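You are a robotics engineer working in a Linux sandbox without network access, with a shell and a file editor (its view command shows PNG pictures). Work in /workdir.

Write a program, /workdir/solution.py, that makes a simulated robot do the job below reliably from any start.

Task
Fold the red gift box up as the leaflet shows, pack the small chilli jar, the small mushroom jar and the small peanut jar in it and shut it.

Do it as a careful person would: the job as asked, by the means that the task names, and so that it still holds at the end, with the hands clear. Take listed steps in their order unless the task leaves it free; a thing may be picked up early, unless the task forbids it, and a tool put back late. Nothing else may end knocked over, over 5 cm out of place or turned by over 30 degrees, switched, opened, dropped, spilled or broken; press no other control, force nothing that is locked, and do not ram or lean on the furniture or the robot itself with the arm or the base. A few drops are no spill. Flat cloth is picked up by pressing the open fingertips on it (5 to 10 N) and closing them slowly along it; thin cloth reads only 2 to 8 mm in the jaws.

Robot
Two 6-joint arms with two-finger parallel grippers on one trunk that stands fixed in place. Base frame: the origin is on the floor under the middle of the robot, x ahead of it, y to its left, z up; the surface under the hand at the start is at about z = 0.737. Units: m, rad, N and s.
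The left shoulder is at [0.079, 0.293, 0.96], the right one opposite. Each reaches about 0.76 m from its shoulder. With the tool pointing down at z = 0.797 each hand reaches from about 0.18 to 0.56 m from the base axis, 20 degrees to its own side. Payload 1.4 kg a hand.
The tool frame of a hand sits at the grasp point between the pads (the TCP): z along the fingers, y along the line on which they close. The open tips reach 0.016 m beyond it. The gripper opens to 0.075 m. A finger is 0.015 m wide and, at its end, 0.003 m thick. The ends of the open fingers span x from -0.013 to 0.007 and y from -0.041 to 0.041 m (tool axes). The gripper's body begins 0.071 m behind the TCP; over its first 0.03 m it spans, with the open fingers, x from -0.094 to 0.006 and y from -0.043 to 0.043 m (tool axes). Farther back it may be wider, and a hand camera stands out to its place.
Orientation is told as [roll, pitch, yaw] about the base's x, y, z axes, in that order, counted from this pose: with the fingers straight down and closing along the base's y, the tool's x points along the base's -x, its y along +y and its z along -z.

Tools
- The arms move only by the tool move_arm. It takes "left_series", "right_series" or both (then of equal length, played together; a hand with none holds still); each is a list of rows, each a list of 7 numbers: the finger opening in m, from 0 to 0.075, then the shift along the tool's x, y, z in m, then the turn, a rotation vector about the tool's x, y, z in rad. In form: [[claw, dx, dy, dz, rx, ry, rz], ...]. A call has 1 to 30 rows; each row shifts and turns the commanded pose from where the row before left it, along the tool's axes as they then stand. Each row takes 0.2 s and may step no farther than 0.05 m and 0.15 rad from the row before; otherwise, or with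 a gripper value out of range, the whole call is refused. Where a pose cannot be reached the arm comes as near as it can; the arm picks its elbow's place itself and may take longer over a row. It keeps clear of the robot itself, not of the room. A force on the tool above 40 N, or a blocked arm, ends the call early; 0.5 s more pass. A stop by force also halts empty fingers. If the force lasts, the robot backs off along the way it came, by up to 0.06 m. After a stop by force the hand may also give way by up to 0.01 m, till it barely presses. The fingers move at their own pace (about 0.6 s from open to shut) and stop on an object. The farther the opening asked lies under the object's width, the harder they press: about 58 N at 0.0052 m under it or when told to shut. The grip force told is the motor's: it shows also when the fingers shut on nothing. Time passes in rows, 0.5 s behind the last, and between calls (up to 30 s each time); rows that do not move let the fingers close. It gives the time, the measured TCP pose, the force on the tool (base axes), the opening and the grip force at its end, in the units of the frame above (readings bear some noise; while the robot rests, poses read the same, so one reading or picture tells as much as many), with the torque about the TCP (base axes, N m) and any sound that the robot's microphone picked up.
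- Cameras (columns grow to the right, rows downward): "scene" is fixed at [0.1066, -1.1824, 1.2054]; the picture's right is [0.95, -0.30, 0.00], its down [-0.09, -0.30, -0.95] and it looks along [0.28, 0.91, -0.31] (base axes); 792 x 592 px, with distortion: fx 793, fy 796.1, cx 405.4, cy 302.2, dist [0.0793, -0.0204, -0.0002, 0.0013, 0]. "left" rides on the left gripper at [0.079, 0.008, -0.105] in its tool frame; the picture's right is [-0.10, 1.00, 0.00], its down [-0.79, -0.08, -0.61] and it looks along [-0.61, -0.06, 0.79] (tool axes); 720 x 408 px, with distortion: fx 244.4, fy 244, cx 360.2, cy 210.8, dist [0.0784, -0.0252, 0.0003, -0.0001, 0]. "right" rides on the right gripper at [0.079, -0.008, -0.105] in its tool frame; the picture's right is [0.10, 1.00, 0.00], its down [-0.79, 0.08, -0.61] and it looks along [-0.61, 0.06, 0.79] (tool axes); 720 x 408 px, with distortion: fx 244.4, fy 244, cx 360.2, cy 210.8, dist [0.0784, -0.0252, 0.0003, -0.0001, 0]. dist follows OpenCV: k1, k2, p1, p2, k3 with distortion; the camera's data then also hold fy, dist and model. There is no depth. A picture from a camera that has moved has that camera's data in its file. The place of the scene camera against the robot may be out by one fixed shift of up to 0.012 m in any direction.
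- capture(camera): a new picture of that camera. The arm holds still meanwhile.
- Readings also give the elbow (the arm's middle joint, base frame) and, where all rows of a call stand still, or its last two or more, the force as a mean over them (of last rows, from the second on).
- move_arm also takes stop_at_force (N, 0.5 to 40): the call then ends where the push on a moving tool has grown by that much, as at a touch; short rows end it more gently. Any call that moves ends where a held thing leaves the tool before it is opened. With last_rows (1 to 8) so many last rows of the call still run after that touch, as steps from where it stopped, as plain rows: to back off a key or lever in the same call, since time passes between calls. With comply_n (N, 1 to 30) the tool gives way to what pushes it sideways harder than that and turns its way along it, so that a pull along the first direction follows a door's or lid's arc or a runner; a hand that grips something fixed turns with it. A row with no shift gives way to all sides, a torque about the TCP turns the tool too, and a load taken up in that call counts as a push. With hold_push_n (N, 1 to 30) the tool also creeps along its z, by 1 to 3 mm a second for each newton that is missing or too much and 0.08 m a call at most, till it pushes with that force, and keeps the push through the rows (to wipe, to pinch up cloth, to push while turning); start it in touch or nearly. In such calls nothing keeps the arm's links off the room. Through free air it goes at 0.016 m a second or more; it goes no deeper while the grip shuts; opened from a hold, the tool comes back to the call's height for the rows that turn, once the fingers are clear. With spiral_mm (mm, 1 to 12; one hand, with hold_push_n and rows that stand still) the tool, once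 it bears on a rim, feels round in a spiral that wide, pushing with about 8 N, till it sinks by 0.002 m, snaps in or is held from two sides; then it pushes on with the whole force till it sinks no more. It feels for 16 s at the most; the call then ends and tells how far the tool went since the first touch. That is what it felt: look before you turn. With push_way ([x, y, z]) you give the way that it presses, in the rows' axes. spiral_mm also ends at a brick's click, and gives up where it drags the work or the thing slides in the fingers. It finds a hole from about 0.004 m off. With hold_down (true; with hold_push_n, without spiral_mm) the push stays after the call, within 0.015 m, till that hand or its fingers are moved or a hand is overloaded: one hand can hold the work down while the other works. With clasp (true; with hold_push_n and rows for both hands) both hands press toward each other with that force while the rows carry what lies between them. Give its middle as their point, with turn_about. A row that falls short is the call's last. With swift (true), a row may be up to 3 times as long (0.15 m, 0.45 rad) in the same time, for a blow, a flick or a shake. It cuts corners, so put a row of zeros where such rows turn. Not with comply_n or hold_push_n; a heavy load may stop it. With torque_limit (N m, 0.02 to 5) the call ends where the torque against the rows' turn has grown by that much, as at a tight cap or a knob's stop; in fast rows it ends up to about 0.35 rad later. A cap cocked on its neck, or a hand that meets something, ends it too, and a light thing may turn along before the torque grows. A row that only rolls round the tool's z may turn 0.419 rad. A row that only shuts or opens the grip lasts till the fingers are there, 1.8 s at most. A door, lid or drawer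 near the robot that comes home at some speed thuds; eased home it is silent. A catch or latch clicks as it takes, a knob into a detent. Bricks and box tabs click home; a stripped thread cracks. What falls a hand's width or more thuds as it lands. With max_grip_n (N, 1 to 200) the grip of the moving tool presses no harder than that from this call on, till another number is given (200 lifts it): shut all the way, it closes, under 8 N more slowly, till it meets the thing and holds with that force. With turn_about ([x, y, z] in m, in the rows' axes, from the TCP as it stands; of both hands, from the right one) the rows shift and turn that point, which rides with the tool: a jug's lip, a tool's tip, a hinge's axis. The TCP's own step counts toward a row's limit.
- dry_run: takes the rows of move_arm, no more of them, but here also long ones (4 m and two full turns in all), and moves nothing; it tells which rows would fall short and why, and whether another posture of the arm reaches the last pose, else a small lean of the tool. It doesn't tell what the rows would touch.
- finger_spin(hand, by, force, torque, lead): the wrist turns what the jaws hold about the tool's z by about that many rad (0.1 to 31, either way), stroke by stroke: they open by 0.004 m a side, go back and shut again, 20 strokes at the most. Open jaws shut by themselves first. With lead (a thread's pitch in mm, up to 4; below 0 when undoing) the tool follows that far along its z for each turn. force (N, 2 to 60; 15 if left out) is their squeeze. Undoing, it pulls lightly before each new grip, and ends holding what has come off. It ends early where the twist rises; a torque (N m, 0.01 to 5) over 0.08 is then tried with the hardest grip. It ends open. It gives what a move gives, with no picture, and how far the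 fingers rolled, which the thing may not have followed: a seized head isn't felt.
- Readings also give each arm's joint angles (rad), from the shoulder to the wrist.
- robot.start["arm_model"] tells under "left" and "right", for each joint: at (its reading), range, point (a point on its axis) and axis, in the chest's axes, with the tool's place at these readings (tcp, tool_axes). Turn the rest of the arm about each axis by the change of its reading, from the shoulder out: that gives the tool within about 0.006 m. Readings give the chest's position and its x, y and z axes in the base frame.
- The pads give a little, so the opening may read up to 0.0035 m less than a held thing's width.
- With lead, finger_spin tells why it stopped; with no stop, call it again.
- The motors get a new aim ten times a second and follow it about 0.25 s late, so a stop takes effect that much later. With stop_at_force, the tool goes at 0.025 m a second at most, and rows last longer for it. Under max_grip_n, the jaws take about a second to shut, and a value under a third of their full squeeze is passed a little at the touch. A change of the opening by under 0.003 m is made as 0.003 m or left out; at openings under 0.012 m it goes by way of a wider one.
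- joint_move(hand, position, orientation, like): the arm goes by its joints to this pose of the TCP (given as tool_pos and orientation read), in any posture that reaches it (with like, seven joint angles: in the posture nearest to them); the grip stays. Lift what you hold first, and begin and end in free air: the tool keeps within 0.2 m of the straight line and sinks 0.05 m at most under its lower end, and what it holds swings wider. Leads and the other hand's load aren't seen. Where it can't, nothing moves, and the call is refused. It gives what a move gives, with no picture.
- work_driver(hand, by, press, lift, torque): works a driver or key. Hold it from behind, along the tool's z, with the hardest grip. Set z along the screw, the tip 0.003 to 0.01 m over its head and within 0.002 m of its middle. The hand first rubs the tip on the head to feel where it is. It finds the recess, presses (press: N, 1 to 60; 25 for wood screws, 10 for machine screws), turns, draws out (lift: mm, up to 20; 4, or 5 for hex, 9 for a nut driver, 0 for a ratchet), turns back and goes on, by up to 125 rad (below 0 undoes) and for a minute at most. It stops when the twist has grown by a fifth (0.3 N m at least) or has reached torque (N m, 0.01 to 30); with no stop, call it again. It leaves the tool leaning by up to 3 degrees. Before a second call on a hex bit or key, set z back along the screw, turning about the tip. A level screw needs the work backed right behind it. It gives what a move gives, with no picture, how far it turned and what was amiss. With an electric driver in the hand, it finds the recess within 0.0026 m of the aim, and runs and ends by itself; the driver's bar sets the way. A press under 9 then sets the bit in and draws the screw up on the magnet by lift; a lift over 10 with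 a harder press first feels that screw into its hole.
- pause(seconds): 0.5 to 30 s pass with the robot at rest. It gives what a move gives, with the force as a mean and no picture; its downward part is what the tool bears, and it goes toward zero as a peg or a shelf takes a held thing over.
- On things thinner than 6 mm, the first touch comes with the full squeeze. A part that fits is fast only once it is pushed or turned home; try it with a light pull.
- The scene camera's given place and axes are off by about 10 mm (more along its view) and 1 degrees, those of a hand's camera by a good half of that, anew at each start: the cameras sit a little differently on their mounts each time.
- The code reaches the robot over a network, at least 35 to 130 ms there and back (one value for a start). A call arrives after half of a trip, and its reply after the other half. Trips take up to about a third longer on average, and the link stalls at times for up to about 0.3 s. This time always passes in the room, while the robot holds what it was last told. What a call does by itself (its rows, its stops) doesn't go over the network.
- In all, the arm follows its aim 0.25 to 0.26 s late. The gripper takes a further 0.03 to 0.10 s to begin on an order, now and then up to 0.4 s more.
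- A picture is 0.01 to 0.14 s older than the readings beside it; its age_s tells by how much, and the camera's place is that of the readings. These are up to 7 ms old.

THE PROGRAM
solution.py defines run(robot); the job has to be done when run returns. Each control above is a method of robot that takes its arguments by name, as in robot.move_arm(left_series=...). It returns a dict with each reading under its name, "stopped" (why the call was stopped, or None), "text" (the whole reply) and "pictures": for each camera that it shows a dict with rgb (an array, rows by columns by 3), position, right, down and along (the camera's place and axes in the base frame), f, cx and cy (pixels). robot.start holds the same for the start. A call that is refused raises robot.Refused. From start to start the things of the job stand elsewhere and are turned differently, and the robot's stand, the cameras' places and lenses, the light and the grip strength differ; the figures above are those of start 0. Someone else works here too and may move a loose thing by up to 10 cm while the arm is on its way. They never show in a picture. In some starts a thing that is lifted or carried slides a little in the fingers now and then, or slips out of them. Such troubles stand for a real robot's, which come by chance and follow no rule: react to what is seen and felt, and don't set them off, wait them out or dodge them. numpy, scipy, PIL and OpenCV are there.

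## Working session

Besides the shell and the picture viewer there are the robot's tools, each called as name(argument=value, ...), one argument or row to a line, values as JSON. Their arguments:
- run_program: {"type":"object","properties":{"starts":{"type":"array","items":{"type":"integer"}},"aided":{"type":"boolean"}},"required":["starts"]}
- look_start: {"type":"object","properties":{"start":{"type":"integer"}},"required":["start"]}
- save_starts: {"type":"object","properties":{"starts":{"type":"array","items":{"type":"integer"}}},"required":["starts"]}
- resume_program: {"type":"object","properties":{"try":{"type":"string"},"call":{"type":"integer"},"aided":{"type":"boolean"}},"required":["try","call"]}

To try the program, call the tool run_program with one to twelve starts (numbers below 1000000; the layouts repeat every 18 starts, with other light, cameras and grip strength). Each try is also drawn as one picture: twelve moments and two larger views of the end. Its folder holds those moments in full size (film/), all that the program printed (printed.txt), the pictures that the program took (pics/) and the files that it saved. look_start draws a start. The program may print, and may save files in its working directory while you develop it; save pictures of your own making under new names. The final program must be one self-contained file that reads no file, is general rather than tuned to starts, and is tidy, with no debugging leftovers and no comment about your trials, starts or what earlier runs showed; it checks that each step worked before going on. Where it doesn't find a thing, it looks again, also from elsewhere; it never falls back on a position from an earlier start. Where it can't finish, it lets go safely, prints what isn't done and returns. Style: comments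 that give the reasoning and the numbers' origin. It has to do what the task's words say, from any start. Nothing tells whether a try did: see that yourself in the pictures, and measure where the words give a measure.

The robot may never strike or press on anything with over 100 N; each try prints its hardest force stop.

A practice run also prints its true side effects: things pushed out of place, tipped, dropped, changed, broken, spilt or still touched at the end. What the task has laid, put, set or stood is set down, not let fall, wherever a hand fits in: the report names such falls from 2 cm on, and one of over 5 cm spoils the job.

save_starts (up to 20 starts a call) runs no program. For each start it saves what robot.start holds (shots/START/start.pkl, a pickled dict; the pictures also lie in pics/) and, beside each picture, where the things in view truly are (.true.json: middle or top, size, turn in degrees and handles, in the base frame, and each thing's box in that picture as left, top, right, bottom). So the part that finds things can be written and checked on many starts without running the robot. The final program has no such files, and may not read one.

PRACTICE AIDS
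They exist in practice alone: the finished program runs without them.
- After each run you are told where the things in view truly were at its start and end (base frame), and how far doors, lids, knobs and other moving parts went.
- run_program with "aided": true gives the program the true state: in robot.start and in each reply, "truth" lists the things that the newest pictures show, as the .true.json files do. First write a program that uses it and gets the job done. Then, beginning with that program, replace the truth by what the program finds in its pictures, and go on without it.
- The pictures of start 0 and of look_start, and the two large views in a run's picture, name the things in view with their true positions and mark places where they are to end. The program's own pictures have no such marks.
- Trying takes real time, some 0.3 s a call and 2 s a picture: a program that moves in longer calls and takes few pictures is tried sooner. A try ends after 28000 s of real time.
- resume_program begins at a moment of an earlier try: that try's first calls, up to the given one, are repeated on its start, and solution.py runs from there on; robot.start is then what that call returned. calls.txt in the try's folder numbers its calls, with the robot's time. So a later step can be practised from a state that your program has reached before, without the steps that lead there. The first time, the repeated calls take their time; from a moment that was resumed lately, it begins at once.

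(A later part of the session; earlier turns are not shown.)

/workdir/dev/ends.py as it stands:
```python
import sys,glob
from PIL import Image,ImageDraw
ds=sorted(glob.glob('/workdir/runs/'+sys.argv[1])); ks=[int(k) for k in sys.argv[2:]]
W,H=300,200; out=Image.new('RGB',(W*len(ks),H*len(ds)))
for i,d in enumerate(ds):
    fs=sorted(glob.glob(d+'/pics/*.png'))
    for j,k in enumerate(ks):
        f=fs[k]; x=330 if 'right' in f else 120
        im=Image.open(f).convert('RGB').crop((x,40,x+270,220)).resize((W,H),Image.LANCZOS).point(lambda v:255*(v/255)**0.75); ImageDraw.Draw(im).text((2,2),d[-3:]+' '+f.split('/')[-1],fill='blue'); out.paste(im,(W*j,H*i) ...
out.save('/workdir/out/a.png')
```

View /workdir/out/a.png

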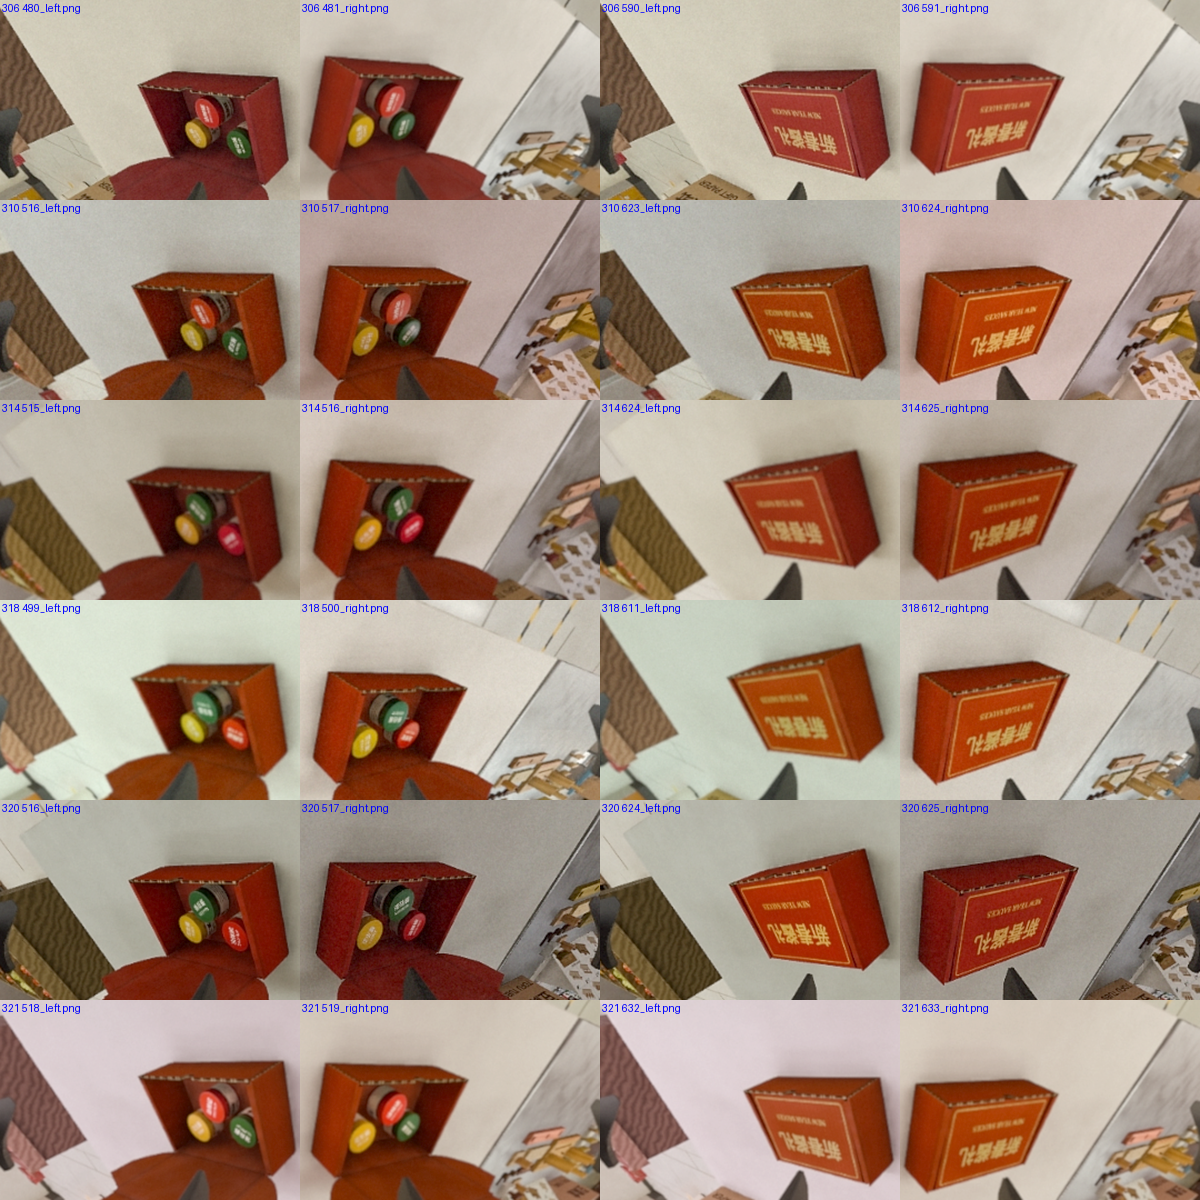

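run_program(
  starts=[397,398,401,403,407,413],
)

```text
start 397: the program ran to its end; ended at 924 s after 581 calls; force stops 0; side effects: none; picture: runs/104_start397/film.png
truly, at the start (base frame, m): red gift box middle [0.379, 0.052, 0.749], turned -111.0 degrees; small chilli jar middle [0.373, 0.349, 0.767], turned 21.0 degrees; red gift box inside top [0.383, 0.051, 0.751], turned -111.0 degrees; small mushroom jar middle [0.726, 0.118, 0.767], turned -60.0 degrees; small peanut jar middle [0.432, -0.334, 0.767], turned 82.0 degrees; red gift box right front ear middle [0.246, -0.032, 0.749], turned to -0.0 degrees (shut 90.0, open 0.0); red gift box left front ear middle [0.34, 0.205, 0.749], turned to -0.0 degrees (shut 90.0, open 0.0); red gift box right outer wall middle [0.329, -0.074, 0.749], turned to 0.0 degrees (shut 90.0, open 0.0); red gift box right wall top middle [0.316, -0.108, 0.749], turned to 0.0 degrees (shut 90.0, open 0.0); red gift box left outer wall middle [0.429, 0.179, 0.749], turned to 0.0 degrees (shut 90.0, open 0.0); red gift box right inner wall middle [0.303, -0.14, 0.749], turned to 0.0 degrees (shut 90.0, open 0.0); red gift box left wall top middle [0.442, 0.212, 0.749], turned to 0.0 degrees (shut 90.0, open 0.0); red gift box front wall middle [0.292, 0.087, 0.749], turned to 0.0 degrees (shut 90.0, open 0.0); red gift box left inner wall middle [0.455, 0.245, 0.749], turned to 0.0 degrees (shut 90.0, open 0.0); red gift box right back ear middle [0.419, -0.1, 0.749], turned to 0.0 degrees (shut 90.0, open 0.0); red gift box left back ear middle [0.512, 0.137, 0.749], turned to 0.0 degrees (shut 90.0, open 0.0)
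truly, at the end (base frame, m): red gift box right wall top middle [0.401, -0.107, 0.814], turned to 90.7 degrees (shut 90.0, open 0.0); red gift box left wall top middle [0.393, 0.093, 0.814], turned to 90.8 degrees (shut 90.0, open 0.0); red gift box right outer wall middle [0.401, -0.111, 0.782], turned to 89.6 degrees (shut 90.0, open 0.0); red gift box left outer wall middle [0.393, 0.096, 0.782], turned to 89.6 degrees (shut 90.0, open 0.0); red gift box right lid wing middle [0.401, -0.099, 0.788], turned to 91.2 degrees (shut 90.0, open 0.0); red gift box left lid wing middle [0.394, 0.085, 0.788], turned to 90.3 degrees (shut 90.0, open 0.0); red gift box right inner wall middle [0.4, -0.104, 0.782], turned to 88.7 degrees (shut 90.0, open 0.0); red gift box left inner wall middle [0.394, 0.089, 0.782], turned to 88.6 degrees (shut 90.0, open 0.0); red gift box lid middle [0.397, -0.007, 0.812], turned to 91.1 degrees (shut 90.0, open 0.0); red gift box front wall middle [0.335, -0.009, 0.782], turned to 89.2 degrees (shut 90.0, open 0.0); red gift box back wall middle [0.458, -0.005, 0.782], turned to 91.2 degrees (shut 90.0, open 0.0)
truly, parts that move: red gift box right front ear turns from 90 (shut) to 0 (open) degrees: -0 at the start, -3.4 to 172 on the way, 89.5 at the end; red gift box left front ear turns from 90 (shut) to 0 (open) degrees: -0 at the start, -4 to 172 on the way, 89.5 at the end; red gift box right outer wall turns from 90 (shut) to 0 (open) degrees: 0 at the start, -4.8 to 90.4 on the way, 89.6 at the end; red gift box right wall top turns from 90 (shut) to 0 (open) degrees: 0 at the start, -0.1 to 99.3 on the way, 90.7 at the end; red gift box left outer wall turns from 90 (shut) to 0 (open) degrees: 0 at the start, -0.8 to 90.4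 on the way, 89.6 at the end; red gift box right inner wall turns from 90 (shut) to 0 (open) degrees: 0 at the start, 0 to 106.8 on the way, 88.7 at the end; red gift box left wall top turns from 90 (shut) to 0 (open) degrees: 0 at the start, -0.3 to 99.3 on the way, 90.8 at the end; red gift box front wall turns from 90 (shut) to 0 (open) degrees: 0 at the start, 0 to 137.5 on the way, 89.2 at the end
The box is folded, packed and shut.

start 398: the program ran to its end; ended at 819 s after 551 calls; force stops 0; side effects: none; picture: runs/104_start398/film.png
truly, at the start (base frame, m): red gift box middle [0.242, -0.063, 0.743], turned -82.0 degrees; small chilli jar middle [0.31, 0.267, 0.761], turned 21.0 degrees; red gift box inside top [0.246, -0.062, 0.745], turned -82.0 degrees; small mushroom jar middle [0.528, 0.196, 0.761], turned 116.0 degrees; small peanut jar middle [0.367, -0.528, 0.761], turned 73.0 degrees; red gift box right back ear middle [0.351, -0.176, 0.743], turned to 0.0 degrees (shut 90.0, open 0.0); red gift box right wall top middle [0.266, -0.233, 0.743], turned to 0.0 degrees (shut 90.0, open 0.0); red gift box right outer wall middle [0.261, -0.197, 0.743], turned to 0.0 degrees (shut 90.0, open 0.0); red gift box right inner wall middle [0.27, -0.268, 0.743], turned to 0.0 degrees (shut 90.0, open 0.0); red gift box right lid wing middle [0.444, -0.152, 0.743], turned to 0.0 degrees (shut 90.0, open 0.0); red gift box left outer wall middle [0.224, 0.072, 0.743], turned to 0.0 degrees (shut 90.0, open 0.0); red gift box left wall top middle [0.219, 0.108, 0.743], turned to 0.0 degrees (shut 90.0, open 0.0); red gift box left back ear middle [0.317, 0.076, 0.743], turned to 0.0 degrees (shut 90.0, open 0.0); red gift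 box back wall middle [0.336, -0.05, 0.743], turned to -0.0 degrees (shut 90.0, open 0.0); red gift box right front ear middle [0.168, -0.202, 0.743], turned to -0.0 degrees (shut 90.0, open 0.0); red gift box left inner wall middle [0.214, 0.143, 0.743], turned to 0.0 degrees (shut 90.0, open 0.0)
truly, at the end (base frame, m): red gift box middle [0.387, -0.001, 0.743], turned -89.0 degrees; red gift box left wall top middle [0.385, 0.099, 0.808], turned to 90.4 degrees (shut 90.0, open 0.0); red gift box right wall top middle [0.388, -0.102, 0.808], turned to 91.4 degrees (shut 90.0, open 0.0); red gift box left outer wall middle [0.385, 0.102, 0.776], turned to 89.6 degrees (shut 90.0, open 0.0); red gift box left lid wing middle [0.386, 0.091, 0.782], turned to 89.2 degrees (shut 90.0, open 0.0); red gift box left inner wall middle [0.385, 0.095, 0.776], turned to 89.0 degrees (shut 90.0, open 0.0); red gift box right outer wall middle [0.388, -0.105, 0.776], turned to 89.6 degrees (shut 90.0, open 0.0); red gift box right lid wing middle [0.389, -0.093, 0.782], turned to 90.5 degrees (shut 90.0, open 0.0); red gift box right inner wall middle [0.388, -0.098, 0.776], turned to 88.0 degrees (shut 90.0, open 0.0); red gift box lid middle [0.387, -0.001, 0.806], turned to 91.0 degrees (shut 90.0, open 0.0); red gift box front wall middle [0.325, -0.003, 0.776], turned to 89.2 degrees (shut 90.0, open 0.0); red gift box tuck flap middle [0.328, -0.002, 0.775], turned to 88.6 degrees (shut 90.0, open 0.0); red gift box back wall middle [0.447, 0.0, 0.776], turned to 91.2 degrees (shut 90.0, open 0.0)
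truly, parts that move: red gift box right back ear turns from 90 (shut) to 0 (open) degrees: 0 at the start, 0 to 172 on the way, 89.6 at the end; red gift box right wall top turns from 90 (shut) to 0 (open) degrees: 0 at the start, -0.1 to 97.4 on the way, 91.4 at the end; red gift box right outer wall turns from 90 (shut) to 0 (open) degrees: 0 at the start, -4.2 to 90.4 on the way, 89.6 at the end; red gift box right inner wall turns from 90 (shut) to 0 (open) degrees: 0 at the start, 0 to 108 on the way, 88 at the end; red gift box right lid wing turns from 90 (shut) to 0 (open) degrees: 0 at the start, -2.8 to 172 on the way, 90.5 at the end; red gift box left outer wall turns from 90 (shut) to 0 (open) degrees: 0 at the start, -1.8 to 90.4 on the way, 89.6 at the end; red gift box left wall top turns from 90 (shut) to 0 (open) degrees: 0 at the start, -0.3 to 99 on the way, 90.4 at the end; red gift box left back ear turns from 90 (shut) to 0 (open) degrees: 0 at the start, 0 to 172 on the way, 89.6 at the end
The box is folded, packed and shut.

start 401: the program ran to its end; ended at 813 s after 533 calls; force stops 0; side effects: none; picture: runs/104_start401/film.png
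truly, at the start (base frame, m): red gift box middle [0.315, -0.113, 0.734], turned -82.0 degrees; small chilli jar middle [0.35, 0.149, 0.752], turned -139.0 degrees; red gift box inside top [0.319, -0.113, 0.735], turned -82.0 degrees; small mushroom jar middle [0.4, 0.254, 0.752], turned -143.0 degrees; small peanut jar middle [0.372, -0.415, 0.752], turned 155.0 degrees; red gift box right outer wall middle [0.334, -0.248, 0.734], turned to 0.0 degrees (shut 90.0, open 0.0); red gift box left inner wall middle [0.286, 0.092, 0.734], turned to 0.0 degrees (shut 90.0, open 0.0); red gift box left wall top middle [0.291, 0.057, 0.734], turned to 0.0 degrees (shut 90.0, open 0.0); red gift box right wall top middle [0.339, -0.283, 0.734], turned to 0.0 degrees (shut 90.0, open 0.0); red gift box left outer wall middle [0.296, 0.021, 0.734], turned to 0.0 degrees (shut 90.0, open 0.0); red gift box right front ear middle [0.241, -0.252, 0.734], turned to 0.0 degrees (shut 90.0, open 0.0); red gift box right inner wall middle [0.344, -0.318, 0.734], turned to 0.0 degrees (shut 90.0, open 0.0); red gift box left back ear middle [0.389, 0.026, 0.734], turned to 0.0 degrees (shut 90.0, open 0.0); red gift box right back ear middle [0.425, -0.227, 0.734], turned to 0.0 degrees (shut 90.0, open 0.0); red gift box front wall middle [0.222, -0.126, 0.734], turned to 0.0 degrees (shut 90.0, open 0.0); red gift box left front ear middle [0.206, 0.0, 0.734], turned to -0.0 degrees (shut 90.0, open 0.0)
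truly, at the end (base frame, m): red gift box middle [0.391, -0.01, 0.734], turned -82.0 degrees; red gift box right wall top middle [0.405, -0.109, 0.799], turned to 90.7 degrees (shut 90.0, open 0.0); red gift box left wall top middle [0.377, 0.089, 0.799], turned to 90.5 degrees (shut 90.0, open 0.0); red gift box right outer wall middle [0.406, -0.113, 0.767], turned to 89.6 degrees (shut 90.0, open 0.0); red gift box left outer wall middle [0.376, 0.092, 0.767], turned to 89.6 degrees (shut 90.0, open 0.0); red gift box right lid wing middle [0.404, -0.101, 0.772], turned to 90.6 degrees (shut 90.0, open 0.0); red gift box right inner wall middle [0.405, -0.106, 0.767], turned to 88.7 degrees (shut 90.0, open 0.0); red gift box left lid wing middle [0.378, 0.081, 0.772], turned to 90.0 degrees (shut 90.0, open 0.0); red gift box left inner wall middle [0.377, 0.085, 0.767], turned to 88.9 degrees (shut 90.0, open 0.0); red gift box lid middle [0.391, -0.01, 0.797], turned to 91.0 degrees (shut 90.0, open 0.0); red gift box front wall middle [0.33, -0.019, 0.766], turned to 89.2 degrees (shut 90.0, open 0.0); red gift box tuck flap middle [0.333, -0.019, 0.765], turned to 88.6 degrees (shut 90.0, open 0.0); red gift box back wall middle [0.451, -0.002, 0.767], turned to 91.2 degrees (shut 90.0, open 0.0); leaflet middle [0.732, 0.069, 0.865], turned -85.0 degrees
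truly, parts that move: red gift box right outer wall turns from 90 (shut) to 0 (open) degrees: 0 at the start, -5.7 to 90.4 on the way, 89.6 at the end; red gift box left inner wall turns from 90 (shut) to 0 (open) degrees: 0 at the start, 0 to 109.3 on the way, 88.9 at the end; red gift box left wall top turns from 90 (shut) to 0 (open) degrees: 0 at the start, -0.3 to 99.3 on the way, 90.5 at the end; red gift box right wall top turns from 90 (shut) to 0 (open) degrees: 0 at the start, -0.1 to 99.5 on the way, 90.7 at the end; red gift box left outer wall turns from 90 (shut) to 0 (open) degrees: 0 at the start, -3 to 90.4 on the way, 89.6 at the end; red gift box right front ear turns from 90 (shut) to 0 (open) degrees: 0 at the start, -3.1 to 171.8 on the way, 89.5 at the end; red gift box right inner wall turns from 90 (shut) to 0 (open) degrees: 0 at the start, 0 to 108.9 on the way, 88.7 at the end; red gift box left back ear turns from 90 (shut) to 0 (open) degrees: 0 at the start, 0 to 172 on the way, 89.6 at the end
The box is folded, packed and shut.

start 403: the program ran to its end; ended at 845 s after 551 calls; force stops 0; side effects: none; picture: runs/104_start403/film.png
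truly, at the start (base frame, m): red gift box middle [0.396, -0.149, 0.737], turned -61.0 degrees; small chilli jar middle [0.512, 0.233, 0.755], turned -111.0 degrees; red gift box inside top [0.399, -0.147, 0.739], turned -61.0 degrees; small mushroom jar middle [0.401, 0.12, 0.755], turned 162.0 degrees; small peanut jar middle [0.468, -0.469, 0.755], turned -176.0 degrees; red gift box front wall middle [0.314, -0.194, 0.737], turned to 0.0 degrees (shut 90.0, open 0.0); red gift box right front ear middle [0.376, -0.305, 0.737], turned to -0.0 degrees (shut 90.0, open 0.0); red gift box right outer wall middle [0.461, -0.268, 0.737], turned to 0.0 degrees (shut 90.0, open 0.0); red gift box right wall top middle [0.479, -0.299, 0.737], turned to 0.0 degrees (shut 90.0, open 0.0); red gift box left front ear middle [0.253, -0.082, 0.737], turned to -0.0 degrees (shut 90.0, open 0.0); red gift box right inner wall middle [0.496, -0.33, 0.737], turned to 0.0 degrees (shut 90.0, open 0.0); red gift box left outer wall middle [0.33, -0.029, 0.737], turned to 0.0 degrees (shut 90.0, open 0.0); red gift box back wall middle [0.478, -0.103, 0.737], turned to -0.0 degrees (shut 90.0, open 0.0); red gift box right back ear middle [0.538, -0.215, 0.737], turned to 0.0 degrees (shut 90.0, open 0.0); red gift box left wall top middle [0.313, 0.002, 0.737], turned to 0.0 degrees (shut 90.0, open 0.0); red gift box left back ear middle [0.415, 0.008, 0.737], turned to 0.0 degrees (shut 90.0, open 0.0)
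truly, at the end (base frame, m): red gift box middle [0.392, -0.006, 0.737], turned -85.0 degrees; red gift box right wall top middle [0.4, -0.105, 0.802], turned to 90.7 degrees (shut 90.0, open 0.0); red gift box left wall top middle [0.384, 0.094, 0.802], turned to 90.2 degrees (shut 90.0, open 0.0); red gift box right outer wall middle [0.401, -0.109, 0.77], turned to 89.6 degrees (shut 90.0, open 0.0); red gift box right lid wing middle [0.4, -0.097, 0.776], turned to 90.6 degrees (shut 90.0, open 0.0); red gift box right inner wall middle [0.4, -0.102, 0.77], turned to 88.7 degrees (shut 90.0, open 0.0); red gift box left outer wall middle [0.384, 0.098, 0.77], turned to 89.6 degrees (shut 90.0, open 0.0); red gift box left lid wing middle [0.385, 0.086, 0.776], turned to 91.3 degrees (shut 90.0, open 0.0); red gift box left inner wall middle [0.384, 0.09, 0.77], turned to 89.1 degrees (shut 90.0, open 0.0); red gift box lid middle [0.392, -0.006, 0.8], turned to 91.0 degrees (shut 90.0, open 0.0); red gift box front wall middle [0.33, -0.011, 0.77], turned to 89.2 degrees (shut 90.0, open 0.0); red gift box tuck flap middle [0.333, -0.011, 0.769], turned to 88.6 degrees (shut 90.0, open 0.0); red gift box back wall middle [0.453, -0.001, 0.77], turned to 91.2 degrees (shut 90.0, open 0.0)
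truly, parts that move: red gift box front wall turns from 90 (shut) to 0 (open) degrees: 0 at the start, 0 to 137.3 on the way, 89.2 at the end; red gift box right front ear turns from 90 (shut) to 0 (open) degrees: -0 at the start, -2.8 to 171.5 on the way, 89.5 at the end; red gift box right outer wall turns from 90 (shut) to 0 (open) degrees: 0 at the start, -4.9 to 90.4 on the way, 89.6 at the end; red gift box right wall top turns from 90 (shut) to 0 (open) degrees: 0 at the start, -0.1 to 96.1 on the way, 90.7 at the end; red gift box left front ear turns from 90 (shut) to 0 (open) degrees: -0 at the start, -3.7 to 172 on the way, 89.5 at the end; red gift box right inner wall turns from 90 (shut) to 0 (open) degrees: 0 at the start, -0.1 to 107.6 on the way, 88.7 at the end; red gift box left outer wall turns from 90 (shut) to 0 (open) degrees: 0 at the start, -2.7 to 90.4 on the way, 89.6 at the end; red gift box back wall turns from 90 (shut) to 0 (open) degrees: -0 at the start, -0.1 to 91.2 on the way, 91.2 at the end
The box is folded, packed and shut.

start 407: the program ran to its end; ended at 824 s after 565 calls; force stops 0; side effects: none; picture: runs/104_start407/film.png
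truly, at the start (base frame, m): red gift box middle [0.441, -0.157, 0.735], turned -113.0 degrees; small chilli jar middle [0.446, 0.192, 0.753], turned 92.0 degrees; red gift box inside top [0.444, -0.159, 0.736], turned -113.0 degrees; small mushroom jar middle [0.659, 0.085, 0.753], turned 166.0 degrees; small peanut jar middle [0.325, -0.524, 0.753], turned -92.0 degrees; red gift box right front ear middle [0.306, -0.239, 0.735], turned to -0.0 degrees (shut 90.0, open 0.0); red gift box right outer wall middle [0.388, -0.283, 0.735], turned to 0.0 degrees (shut 90.0, open 0.0); red gift box right wall top middle [0.374, -0.316, 0.735], turned to 0.0 degrees (shut 90.0, open 0.0); red gift box left front ear middle [0.404, -0.004, 0.735], turned to -0.0 degrees (shut 90.0, open 0.0); red gift box right inner wall middle [0.361, -0.348, 0.735], turned to 0.0 degrees (shut 90.0, open 0.0); red gift box front wall middle [0.354, -0.121, 0.735], turned to 0.0 degrees (shut 90.0, open 0.0); red gift box right back ear middle [0.477, -0.311, 0.735], turned to 0.0 degrees (shut 90.0, open 0.0); red gift box left wall top middle [0.507, 0.001, 0.735], turned to 0.0 degrees (shut 90.0, open 0.0); red gift box left inner wall middle [0.521, 0.034, 0.735], turned to 0.0 degrees (shut 90.0, open 0.0); red gift box left outer wall middle [0.493, -0.032, 0.735], turned to 0.0 degrees (shut 90.0, open 0.0); red gift box back wall middle [0.528, -0.194, 0.735], turned to -0.0 degrees (shut 90.0, open 0.0)
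truly, at the end (base frame, m): red gift box middle [0.396, -0.001, 0.735], turned -79.0 degrees; red gift box left wall top middle [0.377, 0.097, 0.8], turned to 90.4 degrees (shut 90.0, open 0.0); red gift box right wall top middle [0.416, -0.1, 0.8], turned to 90.6 degrees (shut 90.0, open 0.0); red gift box left outer wall middle [0.376, 0.1, 0.768], turned to 89.6 degrees (shut 90.0, open 0.0); red gift box left lid wing middle [0.379, 0.089, 0.773], turned to 90.1 degrees (shut 90.0, open 0.0); red gift box left inner wall middle [0.378, 0.093, 0.768], turned to 89.0 degrees (shut 90.0, open 0.0); red gift box right outer wall middle [0.417, -0.103, 0.768], turned to 89.6 degrees (shut 90.0, open 0.0); red gift box right lid wing middle [0.415, -0.091, 0.773], turned to 90.5 degrees (shut 90.0, open 0.0); red gift box right inner wall middle [0.415, -0.096, 0.768], turned to 88.8 degrees (shut 90.0, open 0.0); red gift box lid middle [0.397, -0.001, 0.798], turned to 91.0 degrees (shut 90.0, open 0.0); red gift box front wall middle [0.336, -0.013, 0.767], turned to 89.2 degrees (shut 90.0, open 0.0); red gift box tuck flap middle [0.339, -0.013, 0.766], turned to 88.6 degrees (shut 90.0, open 0.0); red gift box back wall middle [0.456, 0.011, 0.768], turned to 91.2 degrees (shut 90.0, open 0.0)
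truly, parts that move: red gift box right front ear turns from 90 (shut) to 0 (open) degrees: -0 at the start, -3 to 172 on the way, 89.5 at the end; red gift box right outer wall turns from 90 (shut) to 0 (open) degrees: 0 at the start, -5.5 to 90.4 on the way, 89.6 at the end; red gift box right wall top turns from 90 (shut) to 0 (open) degrees: 0 at the start, -0.2 to 98.9 on the way, 90.6 at the end; red gift box left front ear turns from 90 (shut) to 0 (open) degrees: -0 at the start, -3.8 to 172 on the way, 89.5 at the end; red gift box right inner wall turns from 90 (shut) to 0 (open) degrees: 0 at the start, 0 to 110.6 on the way, 88.8 at the end; red gift box front wall turns from 90 (shut) to 0 (open) degrees: 0 at the start, 0 to 137 on the way, 89.2 at the end; red gift box right back ear turns from 90 (shut) to 0 (open) degrees: 0 at the start, 0 to 172 on the way, 89.5 at the end; red gift box left wall top turns from 90 (shut) to 0 (open) degrees: 0 at the start, -0.3 to 98.6 on the way, 90.4 at the end
The box is folded, packed and shut.

start 413: the program ran to its end; ended at 828 s after 564 calls; force stops 0; side effects: none; picture: runs/104_start413/film.png
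truly, at the start (base frame, m): red gift box middle [0.252, -0.152, 0.746], turned -94.0 degrees; small chilli jar middle [0.243, 0.198, 0.764], turned 48.0 degrees; red gift box inside top [0.256, -0.153, 0.748], turned -94.0 degrees; small mushroom jar middle [0.437, 0.044, 0.764], turned 142.0 degrees; small peanut jar middle [0.316, -0.466, 0.764], turned -3.0 degrees; red gift box left wall top middle [0.264, 0.019, 0.746], turned to 0.0 degrees (shut 90.0, open 0.0); red gift box left inner wall middle [0.267, 0.054, 0.746], turned to 0.0 degrees (shut 90.0, open 0.0); red gift box left outer wall middle [0.262, -0.017, 0.746], turned to 0.0 degrees (shut 90.0, open 0.0); red gift box left back ear middle [0.354, -0.032, 0.746], turned to 0.0 degrees (shut 90.0, open 0.0); red gift box left front ear middle [0.169, -0.018, 0.746], turned to -0.0 degrees (shut 90.0, open 0.0); red gift box right inner wall middle [0.237, -0.359, 0.746], turned to 0.0 degrees (shut 90.0, open 0.0); red gift box right back ear middle [0.335, -0.286, 0.746], turned to 0.0 degrees (shut 90.0, open 0.0); red gift box right wall top middle [0.239, -0.324, 0.746], turned to 0.0 degrees (shut 90.0, open 0.0); red gift box right outer wall middle [0.242, -0.288, 0.746], turned to 0.0 degrees (shut 90.0, open 0.0); red gift box right lid wing middle [0.43, -0.282, 0.746], turned to 0.0 degrees (shut 90.0, open 0.0); red gift box left lid wing middle [0.447, -0.05, 0.746], turned to 0.0 degrees (shut 90.0, open 0.0)
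truly, at the end (base frame, m): red gift box middle [0.365, -0.01, 0.746], turned -76.0 degrees; red gift box left wall top middle [0.341, 0.087, 0.811], turned to 91.4 degrees (shut 90.0, open 0.0); red gift box right wall top middle [0.389, -0.107, 0.811], turned to 89.8 degrees (shut 90.0, open 0.0); red gift box left outer wall middle [0.34, 0.091, 0.779], turned to 89.6 degrees (shut 90.0, open 0.0); red gift box left lid wing middle [0.343, 0.08, 0.785], turned to 90.2 degrees (shut 90.0, open 0.0); red gift box left inner wall middle [0.342, 0.084, 0.779], turned to 88.0 degrees (shut 90.0, open 0.0); red gift box right outer wall middle [0.39, -0.11, 0.779], turned to 89.6 degrees (shut 90.0, open 0.0); red gift box right lid wing middle [0.388, -0.099, 0.785], turned to 90.3 degrees (shut 90.0, open 0.0); red gift box right inner wall middle [0.389, -0.103, 0.779], turned to 89.6 degrees (shut 90.0, open 0.0); red gift box lid middle [0.365, -0.01, 0.809], turned to 91.0 degrees (shut 90.0, open 0.0); red gift box front wall middle [0.305, -0.025, 0.778], turned to 89.2 degrees (shut 90.0, open 0.0); red gift box tuck flap middle [0.308, -0.024, 0.777], turned to 88.6 degrees (shut 90.0, open 0.0); red gift box back wall middle [0.424, 0.005, 0.779], turned to 91.2 degrees (shut 90.0, open 0.0); leaflet middle [0.696, -0.258, 0.877], turned -99.0 degrees
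truly, parts that move: red gift box left wall top turns from 90 (shut) to 0 (open) degrees: 0 at the start, -0.3 to 99.1 on the way, 91.4 at the end; red gift box left inner wall turns from 90 (shut) to 0 (open) degrees: 0 at the start, 0 to 106.3 on the way, 88 at the end; red gift box left outer wall turns from 90 (shut) to 0 (open) degrees: 0 at the start, -1.6 to 90.4 on the way, 89.6 at the end; red gift box left back ear turns from 90 (shut) to 0 (open) degrees: 0 at the start, 0 to 172 on the way, 89.6 at the end; red gift box left front ear turns from 90 (shut) to 0 (open) degrees: -0 at the start, -3.8 to 172 on the way, 89.5 at the end; red gift box right inner wall turns from 90 (shut) to 0 (open) degrees: 0 at the start, 0 to 108.4 on the way, 89.6 at the end; red gift box right back ear turns from 90 (shut) to 0 (open) degrees: 0 at the start, 0 to 172 on the way, 89.6 at the end; red gift box right wall top turns from 90 (shut) to 0 (open) degrees: 0 at the start, -0.1 to 95 on the way, 89.8 at the end
The box is folded, packed and shut.
```

```bash
cd /workdir && cmp solution.py old/solution_103.py && echo same && python3 dev/ends.py '104_*' -16 -15 -2 -1; for d in runs/103_* runs/104_*; do echo "== $d"; cat $d/printed.txt; grep -i -E "left the tool|thud|crack|stopped" $d/calls.txt | head -5; done
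```

```text
same
== runs/103_start306
The box is folded, packed and shut.
== runs/103_start310
The box is folded, packed and shut.
== runs/103_start314
Could not move the jars aside: the mushroom jar is no longer where it was. Trying again.
The box is folded, packed and shut.
== runs/103_start318
Could not move the jars aside: the peanut jar is no longer where it was. Trying again.
The box is folded, packed and shut.
== runs/103_start320
Could not move the jars aside: the mushroom jar is no longer where it was. Trying again.
The box is folded, packed and shut.
== runs/103_start321
Could not pack the jars: a move ended early: stopped in row 1 (right hand): the held thing left the tool; the commanded pose is now the measured one. Trying again.
The box is folded, packed and shut.
== runs/104_start397
The box is folded, packed and shut.
== runs/104_start398
The box is folded, packed and shut.
== runs/104_start401
The box is folded, packed and shut.
== runs/104_start403
The box is folded, packed and shut.
== runs/104_start407
The box is folded, packed and shut.
== runs/104_start413
The box is folded, packed and shut.
```

View /workdir/out/a.png

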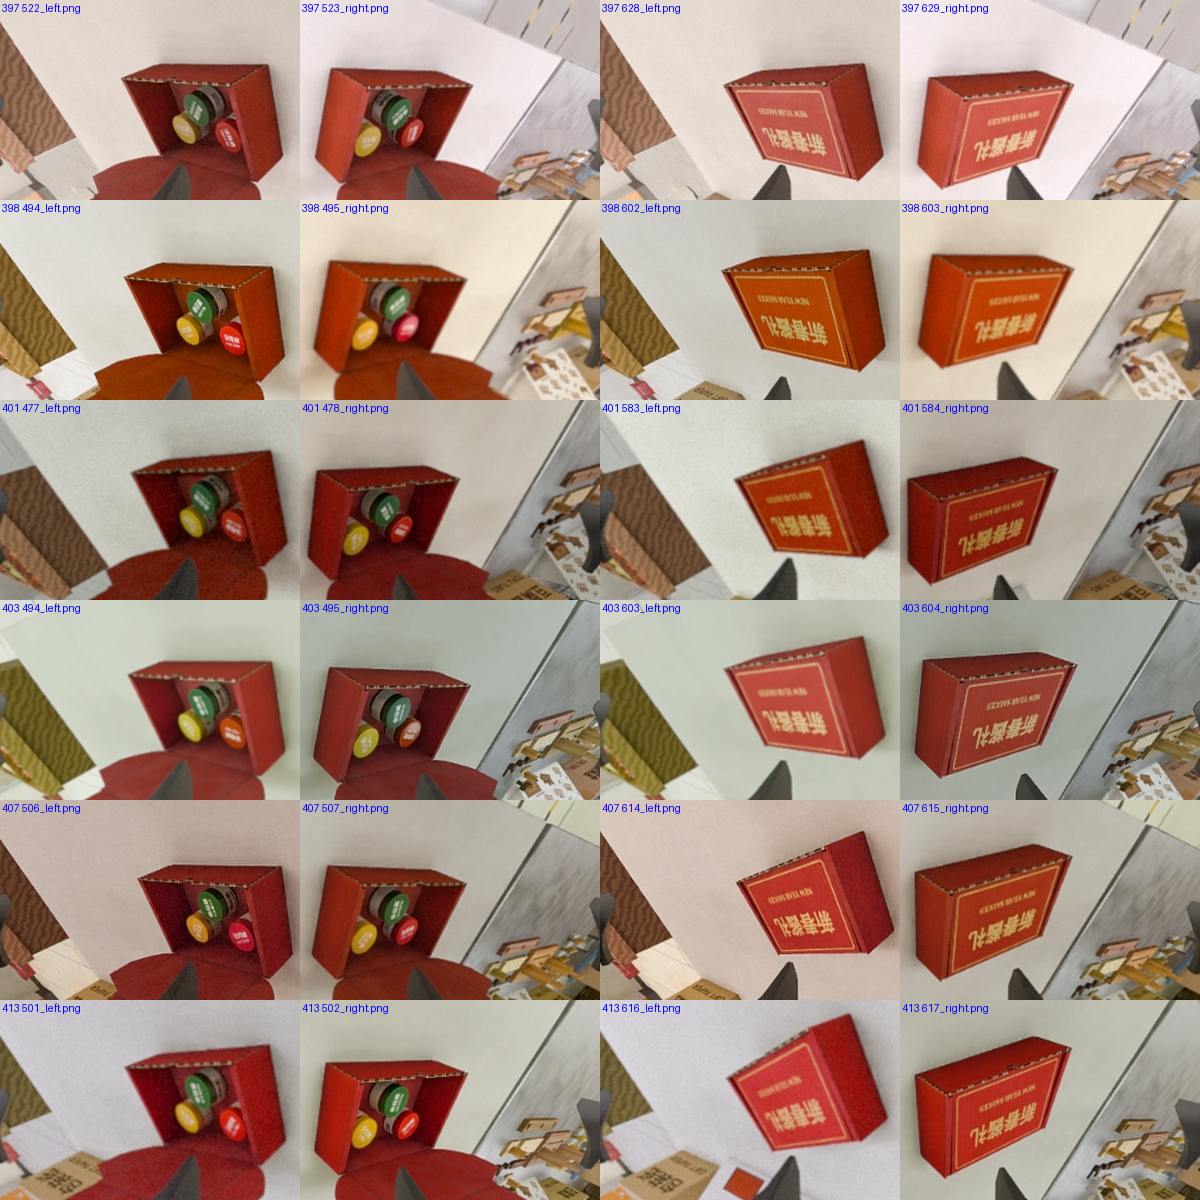

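View /workdir/runs/104_start413/film.png

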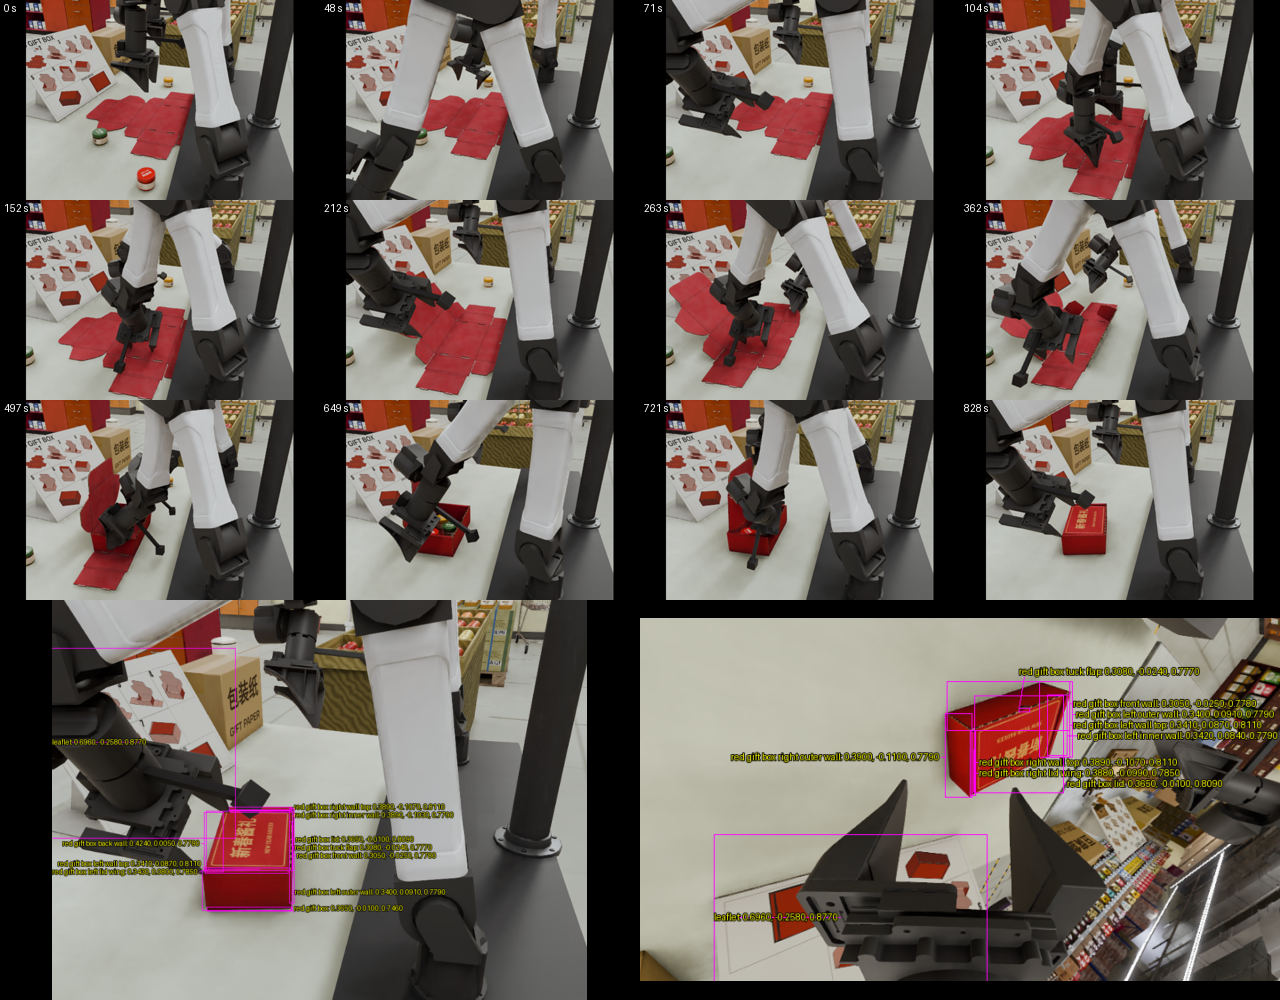

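```bash
cd /workdir && python3 -m py_compile solution.py && echo compiles; grep -n -E "^\s*(import|from) " solution.py; echo "--- file access / aids / leftovers:"; grep -n -i -E "\bopen\(|pickle|imread|imwrite|np\.(load|save)|truth|TODO|debug|start [0-9]+|run [0-9]{2,}|trial" solution.py; echo "--- prints:"; grep -n "print(" solution.py; sed -n 1,40p solution.py
```

```text
compiles
12:from collections import Counter
13:from copy import deepcopy
14:from dataclasses import dataclass, field, replace
15:from functools import cached_property, partial
16:from itertools import product
18:import cv2
19:import numpy as np
20:from scipy.ndimage import map_coordinates
21:from scipy.optimize import least_squares
22:from scipy.spatial.transform import Rotation
621:    from above. Dark pixels are the robot's, and count neither for nor against."""
--- file access / aids / leftovers:
--- prints:
1960:                print(f'Could not {words}: {trouble}. Trying again.')
1974:        print('The box is folded, packed and shut.')
1976:        print(f'Gave up ({trouble}). Not done: {job.next_step()[0]}, and all that follows it.')
"""Folds the red gift box as its leaflet shows, packs the three jars and shuts the lid.

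The hand cameras first find the flat blank, the jars, the table's height and how far each arm
differs from its readings. Jars that stand in the way are set aside. Then come the leaflet's steps:
back and front wall, ears, side walls, and after the jars the wings, the flap and the lid. After
each step a model of the box is fitted to new pictures, and the next step is the first that this
model shows to be undone.

Lengths are in mm, forces in N and the angles of creases and of the hand in degrees; only the
calls to the robot use m and rad.
"""
from collections import Counter
from copy import deepcopy
from dataclasses import dataclass, field, replace
from functools import cached_property, partial
from itertools import product

import cv2
import numpy as np
from scipy.ndimage import map_coordinates
from scipy.optimize import least_squares
from scipy.spatial.transform import Rotation

X, Y, Z = np.eye(3)
MIRROR = np.diag([1.0, -1.0, 1.0])
DOWN = np.diag([-1.0, 1.0, -1.0])  # the tool's axes at roll = pitch = yaw = 0
TABLE_GUESS = 740.0  # the table lies within about 10 mm of this; the cameras give the rest


class Failed(Exception):
    """A step could not be done; the text says which."""


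def vec(*values):
    return np.array(values, float)


def unit(v):
    return v / np.maximum(np.linalg.norm(v, axis=-1, keepdims=True), 1e-9)
```

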